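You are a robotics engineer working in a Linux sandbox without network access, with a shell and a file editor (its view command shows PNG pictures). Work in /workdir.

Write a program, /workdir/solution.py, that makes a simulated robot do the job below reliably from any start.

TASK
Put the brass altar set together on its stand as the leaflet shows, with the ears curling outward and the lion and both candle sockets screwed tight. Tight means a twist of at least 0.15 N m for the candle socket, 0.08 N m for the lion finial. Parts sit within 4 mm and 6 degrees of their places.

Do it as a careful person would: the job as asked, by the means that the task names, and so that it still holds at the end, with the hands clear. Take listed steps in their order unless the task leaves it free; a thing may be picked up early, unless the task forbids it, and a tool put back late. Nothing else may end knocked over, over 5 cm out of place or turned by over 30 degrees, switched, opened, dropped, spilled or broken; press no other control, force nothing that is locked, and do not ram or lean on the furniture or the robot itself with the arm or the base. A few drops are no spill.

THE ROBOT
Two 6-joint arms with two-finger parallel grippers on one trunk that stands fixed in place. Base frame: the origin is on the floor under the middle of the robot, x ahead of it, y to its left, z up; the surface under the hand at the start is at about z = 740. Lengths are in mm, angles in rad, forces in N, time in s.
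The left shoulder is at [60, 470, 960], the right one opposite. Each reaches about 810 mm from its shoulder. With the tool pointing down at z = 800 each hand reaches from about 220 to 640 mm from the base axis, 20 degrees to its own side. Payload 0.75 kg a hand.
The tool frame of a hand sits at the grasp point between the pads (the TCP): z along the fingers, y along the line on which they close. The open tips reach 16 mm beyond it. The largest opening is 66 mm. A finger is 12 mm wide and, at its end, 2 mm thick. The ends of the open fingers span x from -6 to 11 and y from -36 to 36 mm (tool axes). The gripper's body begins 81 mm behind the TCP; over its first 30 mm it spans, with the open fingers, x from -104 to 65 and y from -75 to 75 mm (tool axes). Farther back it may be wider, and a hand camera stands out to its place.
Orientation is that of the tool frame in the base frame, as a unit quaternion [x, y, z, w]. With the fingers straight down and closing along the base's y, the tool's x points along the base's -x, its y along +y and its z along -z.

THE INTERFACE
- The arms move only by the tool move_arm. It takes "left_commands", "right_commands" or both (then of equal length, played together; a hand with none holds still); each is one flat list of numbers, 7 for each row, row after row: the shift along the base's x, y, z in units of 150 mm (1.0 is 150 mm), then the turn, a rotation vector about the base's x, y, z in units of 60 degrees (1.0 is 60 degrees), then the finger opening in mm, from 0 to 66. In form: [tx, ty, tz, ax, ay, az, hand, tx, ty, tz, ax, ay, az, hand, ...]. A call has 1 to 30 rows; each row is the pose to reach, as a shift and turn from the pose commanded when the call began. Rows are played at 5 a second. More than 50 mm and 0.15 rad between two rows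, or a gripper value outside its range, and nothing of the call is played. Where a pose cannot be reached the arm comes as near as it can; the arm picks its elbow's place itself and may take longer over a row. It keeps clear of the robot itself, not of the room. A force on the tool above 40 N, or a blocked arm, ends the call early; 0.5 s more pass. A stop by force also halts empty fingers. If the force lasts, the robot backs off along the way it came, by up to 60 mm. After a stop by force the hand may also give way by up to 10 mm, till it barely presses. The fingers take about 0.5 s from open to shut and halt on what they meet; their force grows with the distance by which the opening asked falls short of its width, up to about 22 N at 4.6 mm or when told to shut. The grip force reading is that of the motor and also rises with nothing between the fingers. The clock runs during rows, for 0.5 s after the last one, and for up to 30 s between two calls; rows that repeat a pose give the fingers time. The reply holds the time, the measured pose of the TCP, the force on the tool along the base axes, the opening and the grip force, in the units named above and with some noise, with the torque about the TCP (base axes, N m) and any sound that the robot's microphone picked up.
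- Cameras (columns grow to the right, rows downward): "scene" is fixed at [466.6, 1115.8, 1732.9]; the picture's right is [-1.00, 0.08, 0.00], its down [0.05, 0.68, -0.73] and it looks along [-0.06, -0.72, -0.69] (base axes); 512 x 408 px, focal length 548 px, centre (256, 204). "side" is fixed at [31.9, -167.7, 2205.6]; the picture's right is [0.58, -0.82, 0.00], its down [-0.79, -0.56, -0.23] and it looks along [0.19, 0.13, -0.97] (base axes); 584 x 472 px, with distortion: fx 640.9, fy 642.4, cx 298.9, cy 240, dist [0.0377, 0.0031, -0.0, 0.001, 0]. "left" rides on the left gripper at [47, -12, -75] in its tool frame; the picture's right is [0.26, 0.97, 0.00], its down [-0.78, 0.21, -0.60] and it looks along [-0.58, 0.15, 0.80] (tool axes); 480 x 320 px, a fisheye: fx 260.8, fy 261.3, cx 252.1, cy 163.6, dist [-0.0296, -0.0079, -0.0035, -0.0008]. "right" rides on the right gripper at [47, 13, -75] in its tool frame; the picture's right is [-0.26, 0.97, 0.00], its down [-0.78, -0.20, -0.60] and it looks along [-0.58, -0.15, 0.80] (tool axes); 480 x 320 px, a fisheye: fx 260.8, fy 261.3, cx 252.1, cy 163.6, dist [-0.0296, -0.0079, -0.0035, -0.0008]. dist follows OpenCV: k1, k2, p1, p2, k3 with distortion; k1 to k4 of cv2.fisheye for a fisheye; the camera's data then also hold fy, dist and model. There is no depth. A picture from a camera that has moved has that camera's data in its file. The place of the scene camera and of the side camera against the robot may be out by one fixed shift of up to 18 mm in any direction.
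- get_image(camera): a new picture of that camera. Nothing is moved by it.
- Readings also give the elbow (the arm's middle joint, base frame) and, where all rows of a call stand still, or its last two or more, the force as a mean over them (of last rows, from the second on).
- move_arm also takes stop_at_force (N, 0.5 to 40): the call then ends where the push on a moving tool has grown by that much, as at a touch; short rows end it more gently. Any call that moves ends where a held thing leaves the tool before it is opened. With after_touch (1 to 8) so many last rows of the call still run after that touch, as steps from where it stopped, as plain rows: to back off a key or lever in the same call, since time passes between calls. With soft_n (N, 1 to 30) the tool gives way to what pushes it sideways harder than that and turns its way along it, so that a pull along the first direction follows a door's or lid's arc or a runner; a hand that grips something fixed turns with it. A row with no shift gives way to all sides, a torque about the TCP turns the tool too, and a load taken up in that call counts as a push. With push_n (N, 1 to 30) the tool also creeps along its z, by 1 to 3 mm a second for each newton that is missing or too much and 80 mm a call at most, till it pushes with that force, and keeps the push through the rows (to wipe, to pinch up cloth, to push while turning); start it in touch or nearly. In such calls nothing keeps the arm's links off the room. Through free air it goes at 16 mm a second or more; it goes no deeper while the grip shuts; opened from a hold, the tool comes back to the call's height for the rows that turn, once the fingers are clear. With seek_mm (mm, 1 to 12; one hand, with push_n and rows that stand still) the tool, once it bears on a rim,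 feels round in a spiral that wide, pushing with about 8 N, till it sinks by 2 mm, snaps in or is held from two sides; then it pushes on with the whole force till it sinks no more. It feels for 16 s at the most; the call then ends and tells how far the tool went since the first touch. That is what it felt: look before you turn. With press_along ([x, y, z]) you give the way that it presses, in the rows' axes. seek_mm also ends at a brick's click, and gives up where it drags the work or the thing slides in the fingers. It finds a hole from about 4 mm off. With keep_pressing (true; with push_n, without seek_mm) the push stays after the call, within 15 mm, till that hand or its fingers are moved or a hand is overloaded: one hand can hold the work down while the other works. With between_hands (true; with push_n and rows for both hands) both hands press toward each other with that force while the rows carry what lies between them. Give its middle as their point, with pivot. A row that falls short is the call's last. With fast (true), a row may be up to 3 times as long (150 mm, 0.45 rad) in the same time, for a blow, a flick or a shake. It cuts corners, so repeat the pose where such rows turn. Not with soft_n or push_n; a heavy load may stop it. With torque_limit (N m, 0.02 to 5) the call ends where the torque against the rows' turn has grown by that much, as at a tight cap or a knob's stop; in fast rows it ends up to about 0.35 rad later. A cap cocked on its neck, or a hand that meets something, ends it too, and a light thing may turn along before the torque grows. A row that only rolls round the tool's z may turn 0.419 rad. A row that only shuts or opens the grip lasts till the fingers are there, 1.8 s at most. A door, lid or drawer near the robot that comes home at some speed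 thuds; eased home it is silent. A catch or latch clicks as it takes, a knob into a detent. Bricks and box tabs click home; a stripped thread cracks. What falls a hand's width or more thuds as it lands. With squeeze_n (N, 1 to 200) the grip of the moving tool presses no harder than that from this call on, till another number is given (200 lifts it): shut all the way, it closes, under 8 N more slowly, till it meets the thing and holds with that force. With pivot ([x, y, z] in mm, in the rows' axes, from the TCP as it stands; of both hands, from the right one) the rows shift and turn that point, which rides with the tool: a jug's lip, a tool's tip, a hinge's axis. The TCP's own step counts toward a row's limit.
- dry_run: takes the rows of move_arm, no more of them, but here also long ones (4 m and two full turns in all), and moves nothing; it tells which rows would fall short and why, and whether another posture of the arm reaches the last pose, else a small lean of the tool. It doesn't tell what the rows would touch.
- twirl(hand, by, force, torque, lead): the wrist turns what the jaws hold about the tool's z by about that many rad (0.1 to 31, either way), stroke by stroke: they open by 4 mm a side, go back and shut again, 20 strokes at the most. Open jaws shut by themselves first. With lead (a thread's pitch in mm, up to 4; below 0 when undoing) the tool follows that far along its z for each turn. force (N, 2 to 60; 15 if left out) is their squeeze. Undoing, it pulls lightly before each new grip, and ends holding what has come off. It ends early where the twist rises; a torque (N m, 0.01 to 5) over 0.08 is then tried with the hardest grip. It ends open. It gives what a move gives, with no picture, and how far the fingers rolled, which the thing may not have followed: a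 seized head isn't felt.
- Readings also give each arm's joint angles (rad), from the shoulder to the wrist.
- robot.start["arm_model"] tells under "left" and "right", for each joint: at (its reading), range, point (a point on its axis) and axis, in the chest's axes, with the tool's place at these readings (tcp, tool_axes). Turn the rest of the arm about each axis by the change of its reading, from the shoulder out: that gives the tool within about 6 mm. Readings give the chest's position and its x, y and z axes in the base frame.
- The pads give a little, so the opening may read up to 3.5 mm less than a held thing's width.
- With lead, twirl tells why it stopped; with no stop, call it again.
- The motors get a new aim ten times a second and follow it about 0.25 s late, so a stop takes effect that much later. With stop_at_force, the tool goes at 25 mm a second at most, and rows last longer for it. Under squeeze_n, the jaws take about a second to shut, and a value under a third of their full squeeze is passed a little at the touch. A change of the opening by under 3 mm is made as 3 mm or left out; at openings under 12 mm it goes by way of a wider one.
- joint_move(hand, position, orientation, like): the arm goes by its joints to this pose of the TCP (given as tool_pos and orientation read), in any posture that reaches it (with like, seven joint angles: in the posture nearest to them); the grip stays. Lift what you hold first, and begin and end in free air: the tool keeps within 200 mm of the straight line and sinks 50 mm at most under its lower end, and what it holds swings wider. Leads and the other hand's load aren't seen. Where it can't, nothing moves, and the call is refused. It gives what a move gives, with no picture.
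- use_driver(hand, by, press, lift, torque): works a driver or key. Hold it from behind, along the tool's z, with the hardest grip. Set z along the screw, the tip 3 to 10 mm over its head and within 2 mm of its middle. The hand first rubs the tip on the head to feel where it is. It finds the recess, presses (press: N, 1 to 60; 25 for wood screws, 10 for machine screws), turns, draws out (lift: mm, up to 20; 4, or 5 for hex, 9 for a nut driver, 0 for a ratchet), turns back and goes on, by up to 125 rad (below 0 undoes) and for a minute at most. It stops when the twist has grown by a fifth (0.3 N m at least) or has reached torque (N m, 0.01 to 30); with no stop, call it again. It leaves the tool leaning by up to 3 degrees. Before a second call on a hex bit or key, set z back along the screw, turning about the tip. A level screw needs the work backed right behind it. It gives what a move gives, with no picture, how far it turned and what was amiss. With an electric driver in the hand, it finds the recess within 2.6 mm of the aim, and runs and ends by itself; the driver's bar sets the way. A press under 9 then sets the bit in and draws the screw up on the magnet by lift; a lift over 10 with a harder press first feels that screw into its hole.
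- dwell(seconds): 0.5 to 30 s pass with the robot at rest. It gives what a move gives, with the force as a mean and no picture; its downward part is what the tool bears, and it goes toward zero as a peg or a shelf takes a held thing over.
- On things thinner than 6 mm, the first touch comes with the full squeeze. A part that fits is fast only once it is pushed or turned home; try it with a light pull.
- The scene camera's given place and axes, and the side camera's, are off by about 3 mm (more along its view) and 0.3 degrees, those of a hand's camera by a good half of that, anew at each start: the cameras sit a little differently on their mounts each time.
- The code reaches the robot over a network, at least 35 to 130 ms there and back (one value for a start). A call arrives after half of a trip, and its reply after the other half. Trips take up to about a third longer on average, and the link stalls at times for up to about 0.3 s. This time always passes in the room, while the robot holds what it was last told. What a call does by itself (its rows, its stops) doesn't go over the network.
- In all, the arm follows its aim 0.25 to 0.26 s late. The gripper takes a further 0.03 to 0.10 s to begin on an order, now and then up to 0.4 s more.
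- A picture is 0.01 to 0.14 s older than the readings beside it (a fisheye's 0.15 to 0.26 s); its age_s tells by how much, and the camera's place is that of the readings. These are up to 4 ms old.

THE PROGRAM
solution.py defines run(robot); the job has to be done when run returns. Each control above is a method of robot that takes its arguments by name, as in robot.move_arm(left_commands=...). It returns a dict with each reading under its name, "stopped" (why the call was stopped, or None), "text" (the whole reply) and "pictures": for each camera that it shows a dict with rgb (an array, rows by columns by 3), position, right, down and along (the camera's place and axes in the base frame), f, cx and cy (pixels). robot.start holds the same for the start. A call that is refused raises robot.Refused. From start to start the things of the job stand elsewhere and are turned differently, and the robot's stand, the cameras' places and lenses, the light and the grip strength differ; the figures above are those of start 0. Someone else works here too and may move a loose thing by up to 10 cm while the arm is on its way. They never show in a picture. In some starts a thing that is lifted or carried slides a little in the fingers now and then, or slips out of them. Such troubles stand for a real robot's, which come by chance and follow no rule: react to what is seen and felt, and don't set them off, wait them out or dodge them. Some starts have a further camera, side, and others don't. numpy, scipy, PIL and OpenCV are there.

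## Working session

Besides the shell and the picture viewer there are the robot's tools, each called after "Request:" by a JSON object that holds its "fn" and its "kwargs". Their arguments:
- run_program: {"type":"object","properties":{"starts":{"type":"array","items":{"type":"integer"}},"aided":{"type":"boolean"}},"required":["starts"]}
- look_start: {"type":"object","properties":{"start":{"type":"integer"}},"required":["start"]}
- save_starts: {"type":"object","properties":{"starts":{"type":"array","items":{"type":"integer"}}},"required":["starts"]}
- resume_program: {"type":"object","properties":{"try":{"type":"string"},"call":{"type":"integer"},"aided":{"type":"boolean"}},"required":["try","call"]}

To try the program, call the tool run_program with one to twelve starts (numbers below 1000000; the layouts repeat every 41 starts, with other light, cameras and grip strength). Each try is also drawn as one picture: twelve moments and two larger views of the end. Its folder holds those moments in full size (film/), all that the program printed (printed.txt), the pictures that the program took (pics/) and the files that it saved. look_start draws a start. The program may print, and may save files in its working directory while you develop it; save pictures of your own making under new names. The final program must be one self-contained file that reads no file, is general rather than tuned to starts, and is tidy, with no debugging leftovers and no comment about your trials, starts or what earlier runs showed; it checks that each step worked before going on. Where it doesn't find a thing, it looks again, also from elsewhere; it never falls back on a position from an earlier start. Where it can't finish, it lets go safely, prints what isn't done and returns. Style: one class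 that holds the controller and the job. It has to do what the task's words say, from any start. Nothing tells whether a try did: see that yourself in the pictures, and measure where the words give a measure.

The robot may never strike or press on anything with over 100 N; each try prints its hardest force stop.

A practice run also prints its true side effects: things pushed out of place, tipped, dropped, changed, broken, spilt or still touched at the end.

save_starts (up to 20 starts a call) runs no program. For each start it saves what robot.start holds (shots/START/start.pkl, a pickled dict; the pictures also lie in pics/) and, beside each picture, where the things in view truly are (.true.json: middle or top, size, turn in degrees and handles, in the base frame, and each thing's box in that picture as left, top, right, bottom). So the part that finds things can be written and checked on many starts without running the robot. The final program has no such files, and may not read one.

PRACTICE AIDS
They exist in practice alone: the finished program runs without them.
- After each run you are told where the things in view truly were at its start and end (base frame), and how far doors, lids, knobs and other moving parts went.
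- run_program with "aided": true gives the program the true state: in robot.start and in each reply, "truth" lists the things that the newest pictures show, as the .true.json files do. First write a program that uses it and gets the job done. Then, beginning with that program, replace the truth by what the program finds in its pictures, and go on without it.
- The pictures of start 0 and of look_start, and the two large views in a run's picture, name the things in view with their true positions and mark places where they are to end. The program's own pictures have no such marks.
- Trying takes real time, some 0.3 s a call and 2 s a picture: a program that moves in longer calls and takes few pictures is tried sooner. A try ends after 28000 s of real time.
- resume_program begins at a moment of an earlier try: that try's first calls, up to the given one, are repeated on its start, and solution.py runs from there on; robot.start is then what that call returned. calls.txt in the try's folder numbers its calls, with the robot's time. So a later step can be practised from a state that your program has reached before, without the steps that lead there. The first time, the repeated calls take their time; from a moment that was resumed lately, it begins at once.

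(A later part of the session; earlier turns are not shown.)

```bash
cd /workdir && cat src/c_arm.py src/d_parts.py
```

```text
from a_geom import *


# ---------------------------------------------------------------- the arms

SHOULDER = {"left": at(60, 470, 960), "right": at(60, -470, 960)}
SENSE = {"left": np.array([-1, 1, 1, -1, 1, -1]), "right": np.ones(6)}  # makes both arms' joints turn alike
JOINTS = [0, 1, 3, 4, 5, 6]  # the readings that belong to a joint
LINKS = np.array([(0, 0, 0), (0, 0, 0), (59.55, 0, 300), (0, 0, 200), (0, 0, 100), (0, 0, 199.7)])
AXES = [2, 1, 1, 2, 1, 2]
LOWER = np.array([-3.054, -1.815, 0.2, -3.054, -1.832, -3.054])
UPPER = np.array([3.054, 1.221, 3.106, 3.054, 2.199, 3.054])
ROOMY = np.array([(-160, -90, 34, -160, 12, -165), (160, 66, 160, 160, 116, 165)]) * DEG  # for the ways between
MARGINS = np.array([[(5, 5, 12, 5, 5, 5), (20, 20, 36, 25, 20, 25)],  # the least and the easy way to each range's ends
                    [(5, 0.8, 20, 5, 3, 5), (20, 7, 35, 25, 15, 25)]]) * DEG
MASSES = [(1, 0.79, (21, 0, 227)), (2, 0.32, (0, 0, 106)), (3, 0.41, (0, 0, 51)), (4, 0.12, (-11, 0, 47)),
          (5, 0.59, (-23, 0, -91))]  # link, kg, centre
SAG = np.array([0, 0.18, 0.15, 0.45, 0.47, 0.45]) * DEG  # how far a joint gives for each N m
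DOWN = pose(turn=(0, np.pi, 0))

# Balls (x, y, z, radius) round the gripper, a finger with its pad at y = 0, and the links.
GRIPPER_BALLS = np.array(
    [(x, y, -97, 21) for x in (-14, 10) for y in range(-56, 57, 28)]
    + [(x, y, z, 19) for x in (-88, -64, -42) for y in (-9, 9) for z in (-98, -120)]
    + [(x, y, -82, 17) for x in (36, 50) for y in (-14, 14)]
    + [(0, 0, z, 40) for z in (-135, -165, -200)], float)
FINGER_BALLS = np.array(
    [(x, 1.2, 14.5, 1.7) for x in (0, 4, 8)] + [(x, 3, 7, 3.2) for x in (-2, 8)] + [(x, 5, -2, 4.5) for x in (-4, 9)]
    + [(x, 8.5, -14, 6.5) for x in (-6, 9)] + [(x, 13, -30, 9) for x in (-9, 10)]
    + [(x, 16, -49, 12) for x in (-11, 4, 19)] + [(x, 18, -68, 12) for x in (-5, 7)], float)
LINK_BALLS = [(1, np.array([(0, 0, 150, 45), (0, 0, 220, 45), (20, 0, 290, 50)], float)),
              (2, np.array([(0, 0, z, 36) for z in range(0, 300, 40)], float))]

# Joint angles of the right arm; the left arm's are their mirror image.
SURVEY = np.array([(-30, 10, 100, 40, 115, -15), (-5, -5, 110, 20, 85, -10), (-5, 20, 70, 5, 115, -65),
                   (10, 25, 65, 0, 100, -65), (5, -25, 125, -10, 70, -60), (50, -35, 130, -40, 75, -55),
                   (60, 25, 70, 5, 85, 45), (45, 20, 80, 30, 70, 55), (45, -10, 115, 15, 70, 35)]) * DEG
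REST = np.array([-10, -48, 118, 0, 100, 0]) * DEG
MIRROR = {"left": np.array([-1, 1, 1, -1, 1, -1]), "right": np.ones(6)}


def frames(base, q):
    """The six links' poses for joint angles (or rows of them); the last is the tool's."""
    out, T = [], base
    for offset, axis, angle in zip(LINKS, AXES, np.moveaxis(np.asarray(q, float), -1, 0)):
        step = np.zeros(angle.shape + (4, 4))
        i, j = (axis + 1) % 3, (axis + 2) % 3
        step[..., i, i] = step[..., j, j] = np.cos(angle)
        step[..., j, i], step[..., i, j] = np.sin(angle), -np.sin(angle)
        step[..., axis, axis], step[..., :3, 3], step[..., 3, 3] = 1, offset, 1
        T = T @ step
        out.append(T)
    return out


def joints_for(T, flip):
    """Joint angles for tool poses in the shoulder's frame, with the wrist bent one way (1) or the other (-1)."""
    wrist = T[..., :3, 3] - LINKS[5, 2] * T[..., :3, 2]
    upper, fore, crook = length(LINKS[2]), LINKS[3, 2] + LINKS[4, 2], np.arctan2(LINKS[2, 0], LINKS[2, 2])
    cosine = (length(wrist) ** 2 - upper ** 2 - fore ** 2) / (2 * upper * fore)
    bend = np.arccos(np.clip(cosine, -1, 1))
    waist = np.arctan2(wrist[..., 1], wrist[..., 0])
    shoulder = (np.arctan2(length(wrist[..., :2]), wrist[..., 2]) - crook
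                - np.arctan2(fore * np.sin(bend), upper + fore * np.cos(bend)))
    slope = shoulder + bend + crook
    x = np.stack([np.cos(waist) * np.cos(slope), np.sin(waist) * np.cos(slope), -np.sin(slope)], -1)
    y = np.stack([-np.sin(waist), np.cos(waist), 0 * waist], -1)
    M = np.stack([x, y, cross(x, y)], -2) @ T[..., :3, :3]
    return np.stack([waist, shoulder, bend + crook, np.arctan2(flip * M[..., 1, 2], flip * M[..., 0, 2]),
                     flip * np.arccos(np.clip(M[..., 2, 2], -1, 1)),
                     np.arctan2(flip * M[..., 2, 1], -flip * M[..., 2, 0])], -1)


def joint_twists(links):
    """The twist in the base frame that each joint gives, as columns."""
    axes = np.array([T[:3, axis] for T, axis in zip(links, AXES)])
    return np.c_[axes, cross(np.array([T[:3, 3] for T in links]), axes)].T


def weight_torques(q, load):
    """The torques (N m) of the arm's weight and of a load (kg) at the tool."""
    links = frames(np.eye(4), q)
    torques = np.zeros(np.shape(q))
    for link, kg, centre in MASSES + [(5, load, (0, 0, 0))]:
        spot = links[link][..., :3, :3] @ centre + links[link][..., :3, 3]
        for j in range(link + 1):
            moment = cross(spot - links[j][..., :3, 3], -9.81e-3 * kg * UP)
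            torques[..., j] += (moment * links[j][..., :3, AXES[j]]).sum(-1)
    return torques


def friction_band(torques):
    """How far each joint trails its aim when it slides."""
    return (np.array([0.25, 0.18, 0.28, 0.16, 0.14, 0.26]) + [0, 0.08, 0.06, 0, 0.05, 0] * abs(torques)) * DEG


def finger_balls(gap):
    one = FINGER_BALLS + [0, gap / 2, 0, 0]
    return np.r_[one, one * [1, -1, 1, 1]]


def solid(a, b, z0, z1, corner=0.0, x=0.0, y=0.0):
    """An upright box with rounded corners: its pose, half sizes and corner radius."""
    return at(x, y, (z0 + z1) / 2), np.array([a, b, (z1 - z0) / 2]), corner


def drum(r, z0, z1, x=0.0, y=0.0):
    return solid(r, r, z0, z1, r, x, y)


ROBOT_SOLIDS = [solid(200, 604, 798, 834, x=-16), drum(62, 834, 1010, 60, 470), drum(62, 834, 1010, 60, -470)]


def clearance(T, balls, solids, cap=40.0):
    """For each pose, the least distance (up to cap) between balls that ride on it and the solids."""
    shape, T = T.shape[:-2], T.reshape(-1, 4, 4)
    least = np.full(len(T), cap)
    middle = (balls[:, :3].min(0) + balls[:, :3].max(0)) / 2
    radius = (length(balls[:, :3] - middle) + balls[:, 3]).max()
    centres = T[:, :3, :3] @ middle + T[:, :3, 3]
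    for place, half, corner in solids:
        back = inverse(place)
        near = np.flatnonzero(length(np.maximum(abs(carry(back, centres)) - half, 0)) < radius + least)
        if len(near):
            x, y, z = np.moveaxis(abs((back @ T[near])[:, :3] @ np.c_[balls[:, :3], np.ones(len(balls))].T), 1, 0)
            x, y, z = x - (half[0] - corner), y - (half[1] - corner), z - half[2]
            flat = np.hypot(np.maximum(x, 0), np.maximum(y, 0)) + np.minimum(np.maximum(x, y), 0) - corner
            far = np.hypot(np.maximum(flat, 0), np.maximum(z, 0)) + np.minimum(np.maximum(flat, z), 0)
            least[near] = np.minimum(least[near], (far - balls[:, 3]).min(1))
    return least.reshape(shape)
from c_arm import *


# ---------------------------------------------------------------- the parts

def bored(profile, bore=4.6, n=36):
    top = profile[-1][1]
    return turned([(bore, 0)] + profile + [(bore, top), (bore - 0.8, top - 1)], n=n)


def grips(point, width, pitches, yaws=(0,), bite=6.0, cost=0.0):
    """Tool poses in a part's frame that pinch it level at a point, which lies bite beyond the TCP."""
    return [Rec(T=at(*point, yaw * DEG) @ pose(turn=(0, -pitch * DEG, 0)) @ DOWN @ at(-2.5, 0, -bite),
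                point=np.array(point, float), width=width, cost=cost + 0.5 * (pitch * DEG) ** 2)
            for pitch in pitches for yaw in yaws]


def opening_for(width):
    return min(width + 16, 66)


def lying(shape, dip=0.0, roll=0.0):
    """A part's pose on its side over the origin, with its top dipping so many degrees."""
    T = pose(turn=(0, (90 + dip) * DEG, 0)) @ at(yaw=roll * DEG)
    points = carry(T, shape.V)
    return pose(-np.r_[(points.min(0) + points.max(0))[:2] / 2, points[:, 2].min()]) @ T


def part(pieces, solids, kg=0.0, turns=24, holds=(), sides=(), stands=True):
    """A kind of part. It looks the same after each of so many turns; sides are its ways to lie (dip, roll)."""
    shape = mesh(pieces)
    balls = [shape.V[0]]
    while len(balls) < 24:
        balls.append(shape.V[length(shape.V[:, None] - np.array(balls)).min(1).argmax()])
    rests = [np.eye(4)] * stands + [lying(shape, *side) for side in sides]
    return Rec(mesh=shape, solids=solids, kg=kg, turns=turns, holds=list(holds), balls=np.c_[balls, np.zeros(24)],
               rests=rests, footing=length(carry(rests[0], shape.V)[:, :2]).max())


STAND_FLOOR, STAND_TOP, STICK_X, ROD_TOP = 24.5, 31.0, 138.2, 163.5
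EAR_BAND = [(-4.5, 0, 4.5, 0), (-4.5, 19.3, 4.5, 19.3), (-6.1, 19.9, 7, 19.4), (0, 38.5, 13.8, 35.6),
            (2.3, 45.7, 13.7, 45.7), (1.2, 57.2, 12.4, 56.9), (4.1, 69, 14.8, 65.8), (11.9, 82.4, 16.8, 70),
            (19.5, 84.7, 22.7, 67.7), (28.1, 82.2, 29.4, 72.9)]
FINGER_RINGS = [(-80.3, -14.1, 15.8, 7.9, 29), (-60.7, -16, 20.2, 6.4, 26.1), (-50.3, -23.8, 29.9, 6, 25.6),
                (-35.2, -19.1, 19.3, 4.9, 22.8), (-26.2, -16, 17.3, 4.1, 19.8), (16, -1.1, 8.8, 0, 1.5)]
FINGERS = [mesh([loft([[(x1, s * y1, z), (x0, s * y1, z), (x0, s * y0, z), (x1, s * y0, z)][::s]
                       for z, x0, x1, y0, y1 in FINGER_RINGS], DARK)]) for s in (1, -1)]
ANY_PITCH = (-90, -75, -60, -45, -30, -15, 0, 15, 30, 45, 60, 75, 90)

KINDS = {
    "stand": part(
        [boxy([(1, 1, 11), (190, 58, 11), (190, 58, STAND_TOP), (175, 41, STAND_TOP)], WOOD, capped=False),
         boxy([(97, 54, STAND_TOP), (43.2, 32.2, STAND_TOP), (43.2, 32.2, STAND_FLOOR), (1, 1, STAND_FLOOR)],
              [WOOD, WOOD, RED], capped=False)]
        + [turned([(52, STAND_TOP), (37.4, STAND_TOP), (37.4, STAND_FLOOR), (1, STAND_FLOOR)], [WOOD, WOOD, RED], 48,
                  at(x), False) for x in (-STICK_X, STICK_X)],
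        [solid(190, 58, 0, STAND_TOP)], turns=2),
    "rack": part([boxy([(100, 30, 0), (100, 30, 24)], PINE)], [solid(100, 30, 0, 24)], turns=2),
    "burner": part(
        [boxy([(41.1, 30.2, 0), (41.1, 30.2, 9)]),
         boxy([(29.9, 16.9, 34.8, 11.9), (42.2, 30.8, 36.6, 15.5), (50.6, 33.1, 53.4, 21), (52.8, 36.4, 62.8, 22.5),
               (49.6, 33.7, 73, 21.3), (38.5, 26.1, 87.7, 16.8), (38.6, 26.2, 97.3, 16.2), (40.2, 27.6, 100.9, 17.3),
               (40.6, 28, 102.6, 18.7), (35.9, 25, 102.7, 16.2), (34.8, 24.6, 86.4, 14.6)])]
        + [boxy([(9, 7.8, 54.3), (9, 7.8, 76.9), (5.5, 4.7, 76.9), (5.5, 4.7, 60)], place=at(x)) for x in (-59.2, 59.2)]
        + [turned([(5.2, 9), (5.2, 35)], n=12, place=at(x, y)) for x in (-30, 30) for y in (-20, 20)],
        [solid(41, 30, 0, 40), solid(53, 36.5, 36, 78, 21), solid(41, 28, 78, 103, 16), solid(68, 8, 54, 77)],
        0.5, 2, grips((0, 0, 95), 56, (-55, -45, -30, -15, 0, 15, 30, 45, 55, 65), bite=6)
        + grips((37.5, 0, 95), 5, (-50, -35, -20, 0, 20, 35, 50), (90, 270), 9, 4.0)),
    "ear": part(
        [loft([[(x1, 3.8, z1), (x0, 3.8, z0), (x0, -3.8, z0), (x1, -3.8, z1)] for x0, z0, x1, z1 in EAR_BAND], BRASS)],
        [solid(10, 4, 0, 66, x=4), solid(13, 4, 66, 85, x=16)],
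        0.06, 1, grips((6.5, 0, 55), 7.5, ANY_PITCH, (0, 180), 8) + grips((10, 0, 69), 7.5, ANY_PITCH, (0, 180), 8, 0.7),
        [(0, 90), (0, -90)], stands=False),
    "lid": part(
        [boxy([(35, 23, 0, 14.8), (35, 23.5, 5.9, 13), (39.6, 27.2, 6, 17.3), (40.6, 28.1, 15.8, 18.6),
               (35.4, 23.9, 20.3, 14.4), (27.4, 19.2, 28.4, 12), (13.2, 11.9, 33.9, 6.7)]),
         turned([(2.1, 30), (2.1, 42.6)], STEEL, 12)],
        [solid(41, 28, 0, 19, 16), solid(29, 20, 19, 33, 12), drum(3, 33, 43)],
        0.12, 2, grips((0, 0, 13.5), 56, (-45, -30, -15, 0, 15, 30, 45, 55), bite=12)
        + grips((0, 0, 40), 4, (-45, -30, 0, 30, 45, 60), range(0, 180, 20), 14, 2.0)),
    "lion": part(
        [turned([(3.5, 4), (3.8, 0), (13.8, 0), (13.8, 9.5)]), blob((-3.5, 0, 18.7), (12.1, 9, 7.8), 1.6),
         blob((3.4, 0, 25.5), (8.7, 8.6, 9.1)), blob((4.2, 0, 37.5), (9.5, 9.6, 11.5), -2.4),
         blob((12.5, 0, 36.9), (5.7, 5, 4.1)), blob((-12.5, 0, 28.6), (3.8, 3.7, 10.6))]
        + [blob((5.2, y, 48.1), (2.3, 2.3, 2.3)) for y in (-7.8, 7.8)]
        + [loft([circle(2.5, 9.5, 12) + (10.9, y, 0), circle(2.5, 27, 12) + (7.9, y, 0)], BRASS) for y in (-6.1, 6.1)],
        [drum(14, 0, 10), solid(17, 10, 10, 50, 9, x=1)],
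        0.08, 1, grips((0, 0, 6), 27.6, (-135, -110, -90, -75, -60, -50, -40, -32, 32, 40, 50, 60, 75, 90, 110, 135),
                       (60, 75, 90, 105, 120, 240, 255, 270, 285, 300), 10),
        [(7.5, 90), (7.5, -90)]),
    "foot": part(
        [turned([(35, 0), (36, 8.5), (32, 8.7), (32.5, 12.1), (27.2, 15.4), (19, 21.6), (12.6, 29.4), (12.2, 35.7),
                 (13.2, 37.6), (14.3, 40)], n=48), turned([(2.8, 38), (2.8, ROD_TOP)], STEEL, 16)],
        [drum(36, 0, 14), drum(22, 14, 24), drum(14.5, 24, 40), drum(3, 40, 164)],
        0.3, 24, grips((0, 0, 100), 6, ANY_PITCH, bite=8) + grips((0, 0, 37), 27, ANY_PITCH, bite=10), [(11.4, 0)]),
    "baluster": part(
        [bored([(13.4, 0), (14.7, 1.9), (17.5, 6.3), (19.8, 12.2), (20.5, 17.1), (19.2, 23.9), (16.8, 29.1),
                (12.6, 36.5), (11.9, 42.1), (12.5, 46)])],
        [drum(20.5, 0, 30), drum(14, 30, 46)],
        0.15, 24, grips((0, 0, 20), 41, ANY_PITCH, bite=8) + grips((0, 0, 41), 25, ANY_PITCH, bite=10), [(10, 0)]),
    "catcher": part(
        [bored([(11.9, 0), (19.6, 3), (31.1, 8.2), (42.4, 12.2), (42.7, 13.3), (30, 9.1), (18, 6), (10.2, 6.6),
                (10.4, 22.6), (12, 25.1), (12.6, 26)], n=48)],
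        [drum(20, 0, 7), drum(43, 7, 13.5), drum(12.6, 13, 26)],
        0.12, 24, grips((0, 0, 20), 23, (-45, -30, -15, 0, 15, 30, 45, 55), bite=10)),
    "sleeve": part(
        [bored([(12.4, 0), (12.5, 3.6), (9.2, 7.8), (9.8, 16.5), (11.9, 19.7), (9.1, 25.1), (10.3, 32.6),
                (11.8, 36.3), (12.5, 40)])],
        [drum(12.5, 0, 40)], 0.06, 24, grips((0, 0, 24), 23, ANY_PITCH, bite=8), [(0, 0)]),
    "socket": part(
        [turned([(12.4, 0), (13.4, 11.8), (12.3, 13.5), (13.1, 29.6), (15.2, 31.6), (15.6, 32), (10.3, 32),
                 (10.3, 11.8)])],
        [drum(13.5, 0, 29), drum(15.6, 29, 32)], 0.06, 24, grips((0, 0, 19), 26, ANY_PITCH, bite=9), [(-4, 0)]),
    "candle": part(
        [turned([(7.8, 0), (7.8, 65.6), (3.1, 71.9)], RED, 24)],
        [drum(8, 0, 76)], 0.015, 24, grips((0, 0, 48), 16, ANY_PITCH, bite=8), [(0, 0)]),
}
RACK_SLOTS = [("candle", -80), ("ear", -32.3), ("ear", 23.6), ("candle", 80)]
RACK_FLOOR = 5.0


def seats_on(stand):
    """The parts' places in the leaflet's order. A part enters its seat from rise above it and has some play there."""
    def seat(kind, base, T, rise, play, twist=0.0):
        seats.append(Rec(kind=kind, base=base, T=T, rise=rise, play=play, twist=twist, thing=None, done=False))
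        return seats[-1]

    seats, ground = [], Rec(thing=stand, base=None, done=True)
    burner = seat("burner", ground, at(z=STAND_FLOOR), 6.5, 1.5)
    for yaw in (0, np.pi):
        seat("ear", burner, at(yaw=yaw) @ at(59.2, 0, 58), 19, 0.8)
    seat("lion", seat("lid", burner, at(z=96.7), 6, 1.0), at(z=34), 8.6, 0.3, 0.08)
    feet = [seat("foot", ground, at(x, 0, STAND_FLOOR), 6.5, 1.0) for x in (-STICK_X, STICK_X)]
    for kind, z in (("baluster", 40), ("catcher", 86), ("sleeve", 112)):
        for foot in feet:
            seat(kind, foot, at(z=z), ROD_TOP - z, 0.6)
    for socket in [seat("socket", foot, at(z=152), ROD_TOP - 152, 0.3, 0.15) for foot in feet]:
        seat("candle", socket, at(z=11.8), 20.2, 1.5)
    return seats
```

```bash
cd /workdir && cat src/e_job.py
```

```text
from b_see import *
from d_parts import *

# ---------------------------------------------------------------- the controller and the job

ARM_DOUBT = np.r_[np.array([1.2, 0.6, 0.7, 3.2, 2.5, 3.0]) * DEG, spread((0.4, 0.5, 0.05), (7, 3.5, 1.2)),
                  spread(0.25, (1.5, 1.5, 2.8))]  # joints' zeros, the shoulder's mount, the camera's mount
ROUNDING = 0.032 * DEG  # of the joints' readings
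COUNTS = {"stand": 1, "rack": 1, "burner": 1, "ear": 2, "lid": 1, "lion": 1, "foot": 2, "baluster": 2, "catcher": 2,
          "sleeve": 2, "socket": 2, "candle": 2}
RELAY_COST = 2.5
PADS = at(2.5, 0, 10)
SLIDE = spread((2, 15, 3), (7, 0.7, 7))  # how far a thing may shift between the pads
CELL = 4.0
GRID = np.stack(np.meshgrid(np.arange(100, 1000, CELL), np.arange(-700, 850, CELL), indexing="ij"), -1)


class AltarJob:
    """Holds what is known of the arms and the parts, moves the arms and does the job."""

    def __init__(self, robot):
        self.robot = robot
        self.rng = np.random.default_rng(1)
        self.arms = [Rec(hand=hand, span=np.arange(24) + 24 * i, error=np.zeros(24), held=None, hold=None,
                         read=np.zeros(6), opening=66.0, trim=np.zeros(12), trim_cov=np.diag(np.full(12, 0.1 * DEG) ** 2))
                     for i, hand in enumerate(HANDS)]
        kinds = [kind for kind, count in COUNTS.items() for _ in range(count)]
        self.things = [Rec(kind=kind, form=KINDS[kind], span=np.arange(6) + 48 + 6 * i, T=np.eye(4), holder=None,
                           lost=True, seat=None, fit=None) for i, kind in enumerate(kinds)]
        self.cov = np.diag(np.r_[ARM_DOUBT, np.zeros(6), ARM_DOUBT, np.zeros(6), np.ones(6 * len(kinds))] ** 2)
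        self.seats = seats_on(self.things[0])
        self.room, self.bare = None, None
        self.note(robot.start)
        for arm in self.arms:
            arm.aim = frames(SHOULDER[arm.hand], arm.q)[-1]
            arm.mount = inverse(arm.aim) @ read_camera(robot.start["pictures"][arm.hand]).given

    def all_of(self, kind):
        return [thing for thing in self.things if thing.kind == kind]

    # ------------------------------------------------------------ readings and motion

    def note(self, reply):
        """Keeps the readings of a reply. The tool's place refines the rounded joint angles."""
        for arm in self.arms:
            q = np.array(reply[arm.hand + "_joint angles"])[JOINTS] * SENSE[arm.hand]
            if abs(q - arm.read).max() > 0.04 * DEG:
                links = frames(SHOULDER[arm.hand], q)
                J = (adjoint(pose(-links[-1][:3, 3])) @ joint_twists(links))[3:]
                miss = np.array(reply[arm.hand + "_tool_pos"]) - links[-1][:3, 3]
                arm.read, arm.q = q, q + J.T @ np.linalg.solve(J @ J.T + 1e5 * np.eye(3), miss)
                self.new_stance(arm)
            arm.gap, arm.squeeze = reply[arm.hand + "_finger_gap"], reply[arm.hand + "_grip_force"]
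            arm.force = np.array(reply.get(arm.hand + "_mean force", reply[arm.hand + "_ft_force"]))
            arm.torque = np.array(reply[arm.hand + "_torque"])
        return reply

    def new_stance(self, arm):
        """Forgets what pictures have told of the rounding of an arm's readings."""
        span = arm.span[18:]
        arm.error[18:], self.cov[span], self.cov[:, span] = 0, 0, 0
        self.cov[span, span] = ROUNDING ** 2

    def links(self, arm, q=None, error=None):
        """Where the links truly are at these readings."""
        error = arm.error if error is None else error
        return frames(SHOULDER[arm.hand] @ nudge(error[6:12]), (arm.q if q is None else q) + error[:6] + error[18:])

    def tool(self, arm, q=None):
        return self.links(arm, q)[-1]

    def joints(self, arm, T):
        """The readings at which the tool truly has these poses."""
        return joints_for(inverse(SHOULDER[arm.hand] @ nudge(arm.error[6:12])) @ T, 1) - arm.error[:6]

    def where(self, thing):
        return thing.T if thing.holder is None else self.tool(thing.holder) @ thing.T

    def give(self, arm, q):
        """How far the joints sag at these angles, and how far they trail their aim when they slide."""
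        torques = weight_torques(q, arm.held.form.kg if arm.held else 0.0)
        return SAG * torques + arm.trim[:6], np.maximum(friction_band(torques) + arm.trim[6:], 0.03 * DEG)

    def aimed(self, arm):
        """The joint angles that the motors aim at."""
        options = [joints_for(inverse(SHOULDER[arm.hand]) @ arm.aim, flip) for flip in (1, -1)]
        q = min(options, key=lambda option: abs(option - arm.q).sum())
        swing = q[3] - arm.q[3] if abs(arm.q[4]) < 8 * DEG else 0.0
        return q + np.array([0, 0, 0, -1, 0, 1]) * swing

    def send(self, arm, aims, opening=None, **options):
        """Plays tool poses, as the robot reckons them, row by row. Returns why it stopped, if it did."""
        arm.opening = arm.opening if opening is None else float(np.clip(opening, 0, 66))
        for first in range(0, len(aims), 30):
            chunk = aims[first:first + 30]
            rows = np.c_[(chunk[:, :3, 3] - arm.aim[:3, 3]) / 150,
                         twist_of(chunk @ inverse(arm.aim))[:, :3] / (60 * DEG), np.full(len(chunk), arm.opening)]
            reply = self.note(self.robot.move_arm(**{arm.hand + "_commands": rows.ravel().tolist()}, **options))
            arm.aim = chunk[-1]
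            if reply["stopped"] or "out of reach" in reply["text"]:
                self.forget_aim(arm)
                self.say("stopped:", reply["stopped"] or reply["text"].split("out of reach")[1][:150])  # dev
                return reply["stopped"] or "out of reach"
        return None

    def forget_aim(self, arm):
        """After a call that moved the aim by itself, takes it to be where the arm would rest as it stands."""
        arm.aim = frames(SHOULDER[arm.hand], arm.q - self.give(arm, arm.q)[0])[-1]
        arm.trim_cov[:6, :6] += np.eye(6) * (0.5 * DEG) ** 2

    def play(self, arm, path, opening=None, learn=True, rest=1, **options):
        """Takes the joints through rows of angles, aiming past them by their sag and friction."""
        path = np.r_[arm.q[None], path]
        sag, band = self.give(arm, path)
        sides = [np.clip((self.aimed(arm) - arm.q + sag[0]) / band[0], -1, 1)]
        for step in np.diff(path, axis=0):
            sides.append(np.clip(sides[-1] + step / (0.07 * DEG), -1, 1))
        aims = frames(SHOULDER[arm.hand], (path - sag + np.array(sides) * band)[1:])[-1]
        lead = twist_of(inverse(arm.aim) @ aims[0])
        extra = int(max(length(lead[:3]) / 0.14, length(lead[3:]) / 45))
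        aims = np.r_[between(arm.aim, aims[0], np.arange(1, extra + 1) / (extra + 1)), aims, aims[[-1] * rest]]
        stopped = self.send(arm, aims, opening, **options)
        travel = abs(path[-1] - path[max(0, len(path) - 4)])
        arm.trim_cov[:6, :6] += np.diag(np.minimum(0.004 * abs(path[-1] - path[0]) + 0.01 * DEG, 0.15 * DEG) ** 2)
        if learn and not stopped and abs(arm.q - path[-1]).max() < 5 * DEG:
            links = self.links(arm)
            spill = np.linalg.pinv(adjoint(inverse(links[-1])) @ joint_twists(links)) * spread(0.13, 0.45)
            loose = np.where((abs(sides[-1]) > 0.99) & (travel > 0.25 * DEG), 0.04 * DEG, 0.6 * band[-1])
            H = np.c_[np.eye(6), -np.diag(sides[-1])]
            gain = arm.trim_cov @ H.T @ np.linalg.inv(H @ arm.trim_cov @ H.T + spill @ spill.T + np.diag(loose ** 2))
            arm.trim += gain @ (arm.q - path[-1])
            arm.trim_cov -= gain @ H @ arm.trim_cov
        return stopped

    def paced(self, arm, way, speed):
        """Rows along a dense way of joint angles, at a speed in mm a row, eased at both ends."""
        poses = self.tool(arm, way)
        moves = twist_of(inverse(poses[:-1]) @ poses[1:])
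        effort = np.max([length(moves[:, 3:]), 310 * length(moves[:, :3]), 200 * abs(np.diff(way, axis=0)).max(1)], 0)
        marks = np.r_[0, np.cumsum(effort + 1e-6)]
        count = 1
        while True:
            pace = np.minimum(np.minimum(0.4 * np.arange(1, count + 1), 0.2 * np.arange(count, 0, -1) ** 1.5), 1)
            if pace.sum() * speed >= marks[-1]:
                spots = np.cumsum(pace) / pace.sum() * marks[-1]
                return np.stack([np.interp(spots, marks, column) for column in way.T], -1)
            count += 1

    def line(self, arm, *goals, speed=20.0, **options):
        """Takes the tool straight from each true pose to the next."""
        poses = [between(*ends, np.linspace(0, 1, 25)) for ends in zip((self.tool(arm), *goals), goals)]
        way = np.unwrap(self.joints(arm, np.concatenate(poses)), axis=0)
        return self.play(arm, self.paced(arm, np.clip(way, LOWER, UPPER), speed), **options)

    def swing(self, arm, stops, speed=36.0, **options):
        """Takes the joints straight from each set of angles to the next."""
        stops = np.array([arm.q, *stops])
        marks = np.linspace(0, len(stops) - 1, 60 * len(stops))
        way = np.stack([np.interp(marks, np.arange(len(stops)), column) for column in stops.T], -1)
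        stopped = self.play(arm, self.paced(arm, way, speed), **options)
        if not stopped and abs(arm.q - stops[-1]).max() > 25 * DEG:
            self.say("REPOSE", arm.q / DEG, stops / DEG)  # dev
            self.repose(arm, stops[-1])
        return stopped

    def repose(self, arm, q):
        """Goes to these joint angles where rows have left the wrist in another posture."""
        T, like = frames(SHOULDER[arm.hand], q)[-1], np.zeros(7)
        like[JOINTS] = q * SENSE[arm.hand]
        try:
            self.note(self.robot.joint_move(hand=arm.hand, position=T[:3, 3].tolist(), like=like.tolist(),
                                            orientation=Rotation.from_matrix(T[:3, :3]).as_quat().tolist()))
        except self.robot.Refused:
            return
        arm.aim = T
        self.play(arm, q[None], learn=False, rest=2)

    def fingers(self, arm, opening, rows=3, **options):
        return self.send(arm, arm.aim[None].repeat(rows, 0), opening, **options)

    # ------------------------------------------------------------ the filter

    def picture(self, arm):
        cam = read_camera(self.robot.get_image(camera=arm.hand)["pictures"][arm.hand])
        links = frames(SHOULDER[arm.hand], arm.q)
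        J = adjoint(inverse(links[-1])) @ joint_twists(links) / spread(0.03, 0.1)[:, None]
        miss = twist_of(inverse(links[-1]) @ cam.given @ inverse(arm.mount)) / spread(0.03, 0.1)
        arm.q = arm.q + np.linalg.solve(J.T @ J + np.eye(6) / (0.05 * DEG) ** 2, J.T @ miss)
        cam.arm, cam.stances = arm, [Rec(arm=a, q=a.q, gap=a.gap, read=a.read) for a in (arm, self.other(arm))]
        return self.pose_camera(cam)

    def pose_camera(self, cam, without=None):
        """Gives a picture its camera's true pose, and the bodies that may hide something in it."""
        tools = [self.tool(stance.arm, stance.q) for stance in cam.stances]
        cam.T = tools[0] @ cam.arm.mount @ nudge(cam.arm.error[12:18])
        back = inverse(cam.T)
        cam.bodies = [(finger, back @ tool @ at(y=side * stance.gap / 2))
                      for tool, stance in zip(tools, cam.stances) for finger, side in zip(FINGERS, (1, -1))]
        cam.bodies += [(t.form.mesh, back @ self.where(t)) for t in self.things if not t.lost and t is not without]
        return cam

    def put(self, thing, T, doubt, holder=None, frame=None):
        """Sets a thing's pose, in the base frame or in a tool's, and the doubt of it in a frame."""
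        frame = pose(carry(T, thing.form.mesh.middle * UP)) if frame is None else frame
        A = adjoint(inverse(T) @ frame) * doubt
        self.cov[thing.span], self.cov[:, thing.span] = 0, 0
        self.cov[np.ix_(thing.span, thing.span)] = A @ A.T + 1e-12 * np.eye(6)
        thing.T, thing.holder, thing.lost = T, holder, False

    def loosen(self, thing, doubt, frame=None):
        """Allows that a thing has moved a little."""
        A = adjoint(inverse(thing.T) @ (pose(thing.T[:3, 3]) if frame is None else frame)) * doubt
        self.cov[np.ix_(thing.span, thing.span)] += A @ A.T

    def in_view(self, cam, things, y):
        """The fingers and things in the camera's frame after the change y of the filter's state and of each body's
        own misfit; and how their twists follow y."""
        arm, carriers, entries = cam.arm, {None: (np.eye(4), np.zeros((6, len(y))))}, []
        for stance in cam.stances:
            hand, span = stance.arm.hand, stance.arm.span
            links, moves = self.links(stance.arm, stance.q, stance.arm.error + y[span]), np.zeros((6, len(y)))
            moves[:, span[:6]] = moves[:, span[18:]] = joint_twists(links)
            moves[:, span[6:12]] = adjoint(SHOULDER[hand])
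            carriers[hand] = links[-1], moves
            entries += [(finger, hand, at(y=side * stance.gap / 2), None) for finger, side in zip(FINGERS, (1, -1))]
        entries += [(t.form.mesh, t.holder and t.holder.hand, t.T @ nudge(y[t.span]), t.span) for t in things]
        tool, eye_moves = carriers[arm.hand][0], carriers[arm.hand][1].copy()
        eye = tool @ arm.mount @ nudge((arm.error + y[arm.span])[12:18])
        eye_moves[:, arm.span[12:18]] = adjoint(eye)
        bodies, blocks = [], []
        for index, (shape, hand, T, span) in enumerate(entries):
            T, own = carriers[hand][0] @ T, len(self.cov) + 6 * index + np.arange(6)
            block = adjoint(inverse(T)) @ (carriers[hand][1] - eye_moves)
            block[:, own] = np.eye(6)
            if span is not None:
                block[:, span] = np.eye(6)
            bodies.append((shape, inverse(eye) @ T @ nudge(y[own])))
            blocks.append(block)
        return bodies, np.concatenate(blocks)

    @staticmethod
    def misfit(cam, shape, T, floor):
        """The covariance of the twist by which a body's outline may seem to be off in one picture."""
        sight = shape.middle - inverse(T)[:3, 3]
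        pixel = length(sight) / cam.f[0]
        shift = floor + 0.2 * pixel
        A = adjoint(pose(shape.middle)) * np.r_[np.full(3, shift / shape.radius), np.full(3, shift)]
        depth = np.r_[0, 0, 0, sight * 0.25 * pixel / shape.radius]
        return A @ A.T + np.outer(depth, depth)

    def absorb(self, cam, turn=(0, 0, 0), with_fingers=False):
        """Corrects the arm's errors and the things' poses by the edges in a picture."""
        stale = cam.stances[0].read is not cam.arm.read
        if stale:
            self.new_stance(cam.arm)
        self.pose_camera(cam)
        things = [thing for thing in self.things if not thing.lost]
        size, count = len(self.cov), len(things) + 4
        self.cov[cam.arm.span[:18], cam.arm.span[:18]] += (0.006 * ARM_DOUBT) ** 2
        prior = block_diag(self.cov, *[self.misfit(cam, *body, 0.08 if index > 3 else 0.8)
                                       for index, body in enumerate(cam.bodies)])
        y = np.zeros(len(prior))
        y[cam.arm.span[12:15]] = turn
        for thing in things:
            thing.fit = None
        for reach, shrink in ((12, (1, 0.7, 0.5)), (7, (0.4, 0.25, 0.15)), (4, (0.1, 0, 0))):
            bodies, A = self.in_view(cam, things, y)
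            e = visible_edges(cam, bodies, [0, 1] * with_fingers + list(range(4, count)))
            if e is None:
                return
            find_edges(cam, e, reach)
            J = np.zeros((len(e.x), count, 6))
            J[np.arange(len(e.x)), e.body] = np.c_[cross(e.x, e.normal), e.normal] / e.size[:, None]
            J, spread_of = J.reshape(len(e.x), -1), prior @ A.T
            S, start = A @ spread_of, A @ y
            wide = np.minimum(np.sqrt(((J @ S) * J).sum(1)) * 1.5, 6.0)
            for share in shrink:
                sigma = np.hypot(share * wide, 0.9)
                offsets, trust = match(e, J @ (A @ y - start), sigma)
                weighted = J.T * trust / sigma ** 2
                solver = np.linalg.inv(np.eye(len(S)) + weighted @ J @ S)
                y = spread_of @ (solver @ (weighted @ (offsets + J @ start)))
        self.cov -= spread_of[:size] @ solver @ weighted @ J @ spread_of[:size].T
        self.cov = (self.cov + self.cov.T) / 2
        for arm in self.arms:
            arm.error = arm.error + y[arm.span]
        for index, thing in enumerate(things, 4):
            thing.T = thing.T @ nudge(y[thing.span])
            mine = some(e, (e.body == index) & e.marked)
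            if len(mine.x) >= 12:
                gain, seen = contrast(cam, mine, bodies[index][1], 1.7 * np.median(mine.size))
                thing.fit = gain / seen if seen >= max(12, len(mine.x) / 2) else None
        if stale:
            self.new_stance(cam.arm)
        self.pose_camera(cam)

    # ------------------------------------------------------------ finding things

    def table_map(self, cams, stuffs, height):
        """For each cell at a height over the table: in how many pictures it shows the stuffs, and is in view."""
        points = np.concatenate([GRID, np.full(GRID.shape[:2] + (1,), TABLE_Z + height)], -1)
        shown, seen = np.zeros(GRID.shape[:2]), np.zeros(GRID.shape[:2])
        for cam in cams:
            X = carry(inverse(cam.T), points)
            uv = project(cam, X)
            free = open_at(cam, uv) & (length(X) < 2.6 * (cam.T[2, 3] - TABLE_Z))
            like = sum(stuff_at(cam, stuff, uv) for stuff in stuffs) * free
            asked = like > 0.2
            free[asked] = np.isinf(first_hit(cam.bodies[2:], unit(X[asked]))[0])
            shown, seen = shown + like * free, seen + free
        return shown, seen

    def blobs(self, cams, stuffs, height, split):
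        """Middle and area of each patch of some stuffs that no known thing accounts for, or of each of its lobes."""
        shown, seen = self.table_map(cams, stuffs, height)
        mask = ndimage.binary_opening(shown > 0.62 * seen + 0.1, np.ones((2, 2)))
        labels, count = ndimage.label(mask)
        if split and count:
            depth = ndimage.gaussian_filter(ndimage.distance_transform_edt(mask), 1.0)
            peaks, count = ndimage.label(mask & (depth == ndimage.maximum_filter(depth, 5)))
            labels = peaks[tuple(ndimage.distance_transform_edt(peaks == 0, return_indices=True)[1])] * mask
        found = [GRID[labels == k] for k in range(1, count + 1)]
        return [Rec(middle=cells.mean(0), area=len(cells) * CELL ** 2) for cells in found if len(cells) > 6]

    def best_views(self, cams, point, count):
        """The pictures that show a point from nearest."""
        def rank(cam):
            X = carry(inverse(cam.T), point + 22 * np.r_[np.eye(3), -np.eye(3)[:2]])
            return length(X).mean() / (open_at(cam, project(cam, X)).mean() ** 3 + 1e-3)

        return [cam for cam in sorted(cams, key=rank)[:count] if rank(cam) < 2500]

    def recognise(self, cams, form, middle, reach=14.0):
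        """The best pose of a kind of part at rest near a spot, and its score."""
        tries = []
        for rest in form.rests:
            upright = lean_of(rest) < 0.1
            steps = 1 if upright and form.turns > 2 else 10 // (form.turns if upright else 1)
            for step in range(steps):
                frame = at(*middle, TABLE_Z, step * 36 * DEG)
                wide = spread((0, 0, 22 * (steps > 1)), (reach, reach, 0))
                tries.append(best_pose(cams[:3], form.mesh, frame @ rest, frame, wide, self.rng, 2, 120) + (wide,))
        refined = [best_pose(cams, form.mesh, T, pose(carry(T, form.mesh.middle)), 0.4 * wide, self.rng, 3, 100)
                   for T, _, wide in sorted(tries, key=lambda entry: -entry[1])[:2]]
        return max(refined, key=lambda entry: entry[1])

    def search(self, cams, split=False):
        """Looks in these pictures for the things that are lost."""
        for stuffs, height in (((PINE, RED), 20), ((BRASS,), 7), ((RED,), 6)):
            wanted = [t for t in self.things if t.lost and np.bincount(t.form.mesh.stuff).argmax() == stuffs[0]]
            if not wanted:
                continue
            offers = []
            for blob in self.blobs([self.pose_camera(cam) for cam in cams], stuffs, height, split):
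                views = self.best_views(cams, np.r_[blob.middle, TABLE_Z + 15], 5)
                for kind in {thing.kind for thing in wanted}:
                    size = np.ptp(KINDS[kind].mesh.V, axis=0)
                    if views and (0.5 if kind == "rack" else 0.15) < blob.area / (size[0] * size[1]) < 6:
                        offers.append((*self.recognise(views, KINDS[kind], blob.middle), kind, blob))
            taken = []
            for T, score, kind, blob in sorted(offers, key=lambda offer: -offer[1]):
                thing = next((t for t in wanted if t.lost and t.kind == kind), None)
                if thing and score > 0.5 and not any(blob is other for other in taken):
                    taken.append(blob)
                    self.set_down(thing, T, 3.0)
                    if kind == "rack":
                        self.fill_rack(cams, thing)

    def set_down(self, thing, T, doubt):
        """Notes that a thing rests at a pose, to within so many mm sideways."""
        upright = lean_of(T) < 0.1
        yaw = 0.01 if upright and thing.form.turns > 2 else min(2 * doubt / thing.form.mesh.radius / DEG, 8)
        tilt = 0.15 if upright else 4
        self.put(thing, T, spread((tilt, tilt, yaw), (doubt, doubt, 0.15 if upright else 1.0)), frame=pose(T[:3, 3]))

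    def fill_rack(self, cams, rack):
        """Finds which way round the rack stands and what stands in its slots."""
        views = self.best_views([self.pose_camera(cam) for cam in cams], carry(rack.T, (0, 0, 50)), 5)
        options = []
        for R in (rack.T, rack.T @ at(yaw=np.pi)):
            found = []
            for kind, x in RACK_SLOTS:
                slot = R @ at(x, 0, RACK_FLOOR)
                found.append(max((best_pose(views, KINDS[kind].mesh, slot @ at(yaw=yaw), slot, spread(1, (3, 3, 0)),
                                            self.rng, 2, 60) + (slot @ at(yaw=yaw), kind) for yaw in (0, np.pi)),
                                 key=lambda entry: entry[1]))
            options.append((sum(entry[1] for entry in found), R, found))
        _, R, found = max(options, key=lambda option: option[0])
        self.set_down(rack, R, 3.0)
        for _, score, slot, kind in found:
            thing = next((t for t in self.all_of(kind) if t.lost), None)
            if thing and score > 0.3:
                self.put(thing, slot, spread((2, 2, 3 if kind == "ear" else 0.01), (2, 2, 0.2)), frame=slot)

    def find_stand(self, cams):
        """Finds the stand in pictures whose cameras are not yet known well, and from it the arms' errors."""
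        stand = self.all_of("stand")[0]
        shown, seen = self.table_map(cams, (WOOD, RED), STAND_TOP)
        share = (shown / (seen + 1)).astype(np.float32)
        best = (0, None)
        for yaw in np.arange(0, 180, 5) * DEG:
            spots = abs(np.stack(np.mgrid[-50:51, -50:51], -1) * CELL @ at(yaw=yaw)[:2, :2])
            votes = cv2.filter2D(share, -1, (spots < (190, 58)).all(-1).astype(np.float32), borderType=0)
            if votes.max() > best[0]:
                best = (votes.max(), at(*GRID[np.unravel_index(votes.argmax(), votes.shape)], TABLE_Z, yaw))
        if best[1] is None:
            return False
        self.set_down(stand, best[1], 25.0)
        good = 0
        for cam in sorted(cams, key=lambda cam: -self.share_in_view(cam, stand)):
            if self.share_in_view(cam, stand) > 0.35:
                self.pose_camera(cam, stand)
                doubt = np.sqrt(np.diag(self.cov)[cam.arm.span[3:6]].sum()) / DEG
                T, score = best_pose([cam], stand.form.mesh, stand.T, cam.T, spread(min(3 * doubt + 2, 13), 0),
                                     self.rng, 5, 900)
                if score > 0.35:
                    self.absorb(cam, twist_of(inverse(cam.T) @ stand.T @ inverse(T) @ cam.T)[:3], True)
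                    good += (stand.fit or 0) > 0.5
        return good >= 4

    def share_in_view(self, cam, thing):
        points = carry(inverse(self.pose_camera(cam).T) @ thing.T, thing.form.balls[:, :3])
        return open_at(cam, project(cam, points)).mean()

    def reabsorb(self, cams):
        """Fits everything to these pictures anew, starting from what is known."""
        self.cov[:48], self.cov[:, :48] = 0, 0
        self.cov[:48, :48] = np.diag(np.tile(np.r_[0.4 * ARM_DOUBT, np.full(6, ROUNDING)], 2) ** 2)
        for thing in self.things:
            if not thing.lost:
                self.loosen(thing, spread((0, 0, 1 if thing.form.turns <= 2 else 0), (2, 2, 0)))
        for cam in cams:
            self.absorb(cam, with_fingers=True)

    def map_room(self, cams):
        """Finds where the table is bare, and how far each spot over it is from things that aren't of the job."""
        cells = GRID[::2, ::2]
        levels = (np.arange(42) + 0.5) * 2 * CELL
        points = np.concatenate([cells, np.full(cells.shape[:2] + (1,), TABLE_Z)], -1)

        def sight(spots):
            shown, seen = np.zeros(spots.shape[:-1]), np.zeros(spots.shape[:-1])
            for cam in cams:
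                uv = project(cam, carry(inverse(cam.T), spots))
                free = open_at(cam, uv) & (stuff_at(cam, BRASS, uv) < 0.5)
                shown, seen = shown + free * (stuff_at(cam, TEAL, uv) > 0.7), seen + free
            return shown > np.minimum(0.3 * seen, 1), seen

        bare, seen = sight(points)
        hull = cv2.convexHull(np.argwhere(ndimage.binary_opening(bare, iterations=4))[:, ::-1].astype(np.int32))
        table = cv2.fillConvexPoly(np.zeros(bare.shape, np.uint8), hull, 1) > 0
        apart = clearance(pose(points + 5 * UP), np.zeros((1, 4)), self.solids(), 60.0)
        covered = ndimage.binary_opening(~bare & (seen > 1) & (apart > 10), np.ones((3, 3)))
        taken = ndimage.binary_opening(ndimage.binary_erosion(table, iterations=3) & covered & (apart > 30), iterations=2)
        taken = ndimage.binary_dilation(taken, iterations=4, mask=covered)
        filled = np.zeros(bare.shape + levels.shape, bool)
        filled[taken] = np.cumsum(sight(points[taken][:, None] + levels[:, None] * UP)[0], axis=1) < 2
        self.room = ndimage.distance_transform_edt(~filled, 2 * CELL).astype(np.float32)
        self.bare = ndimage.distance_transform_edt(table & ~taken, 2 * CELL)
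```

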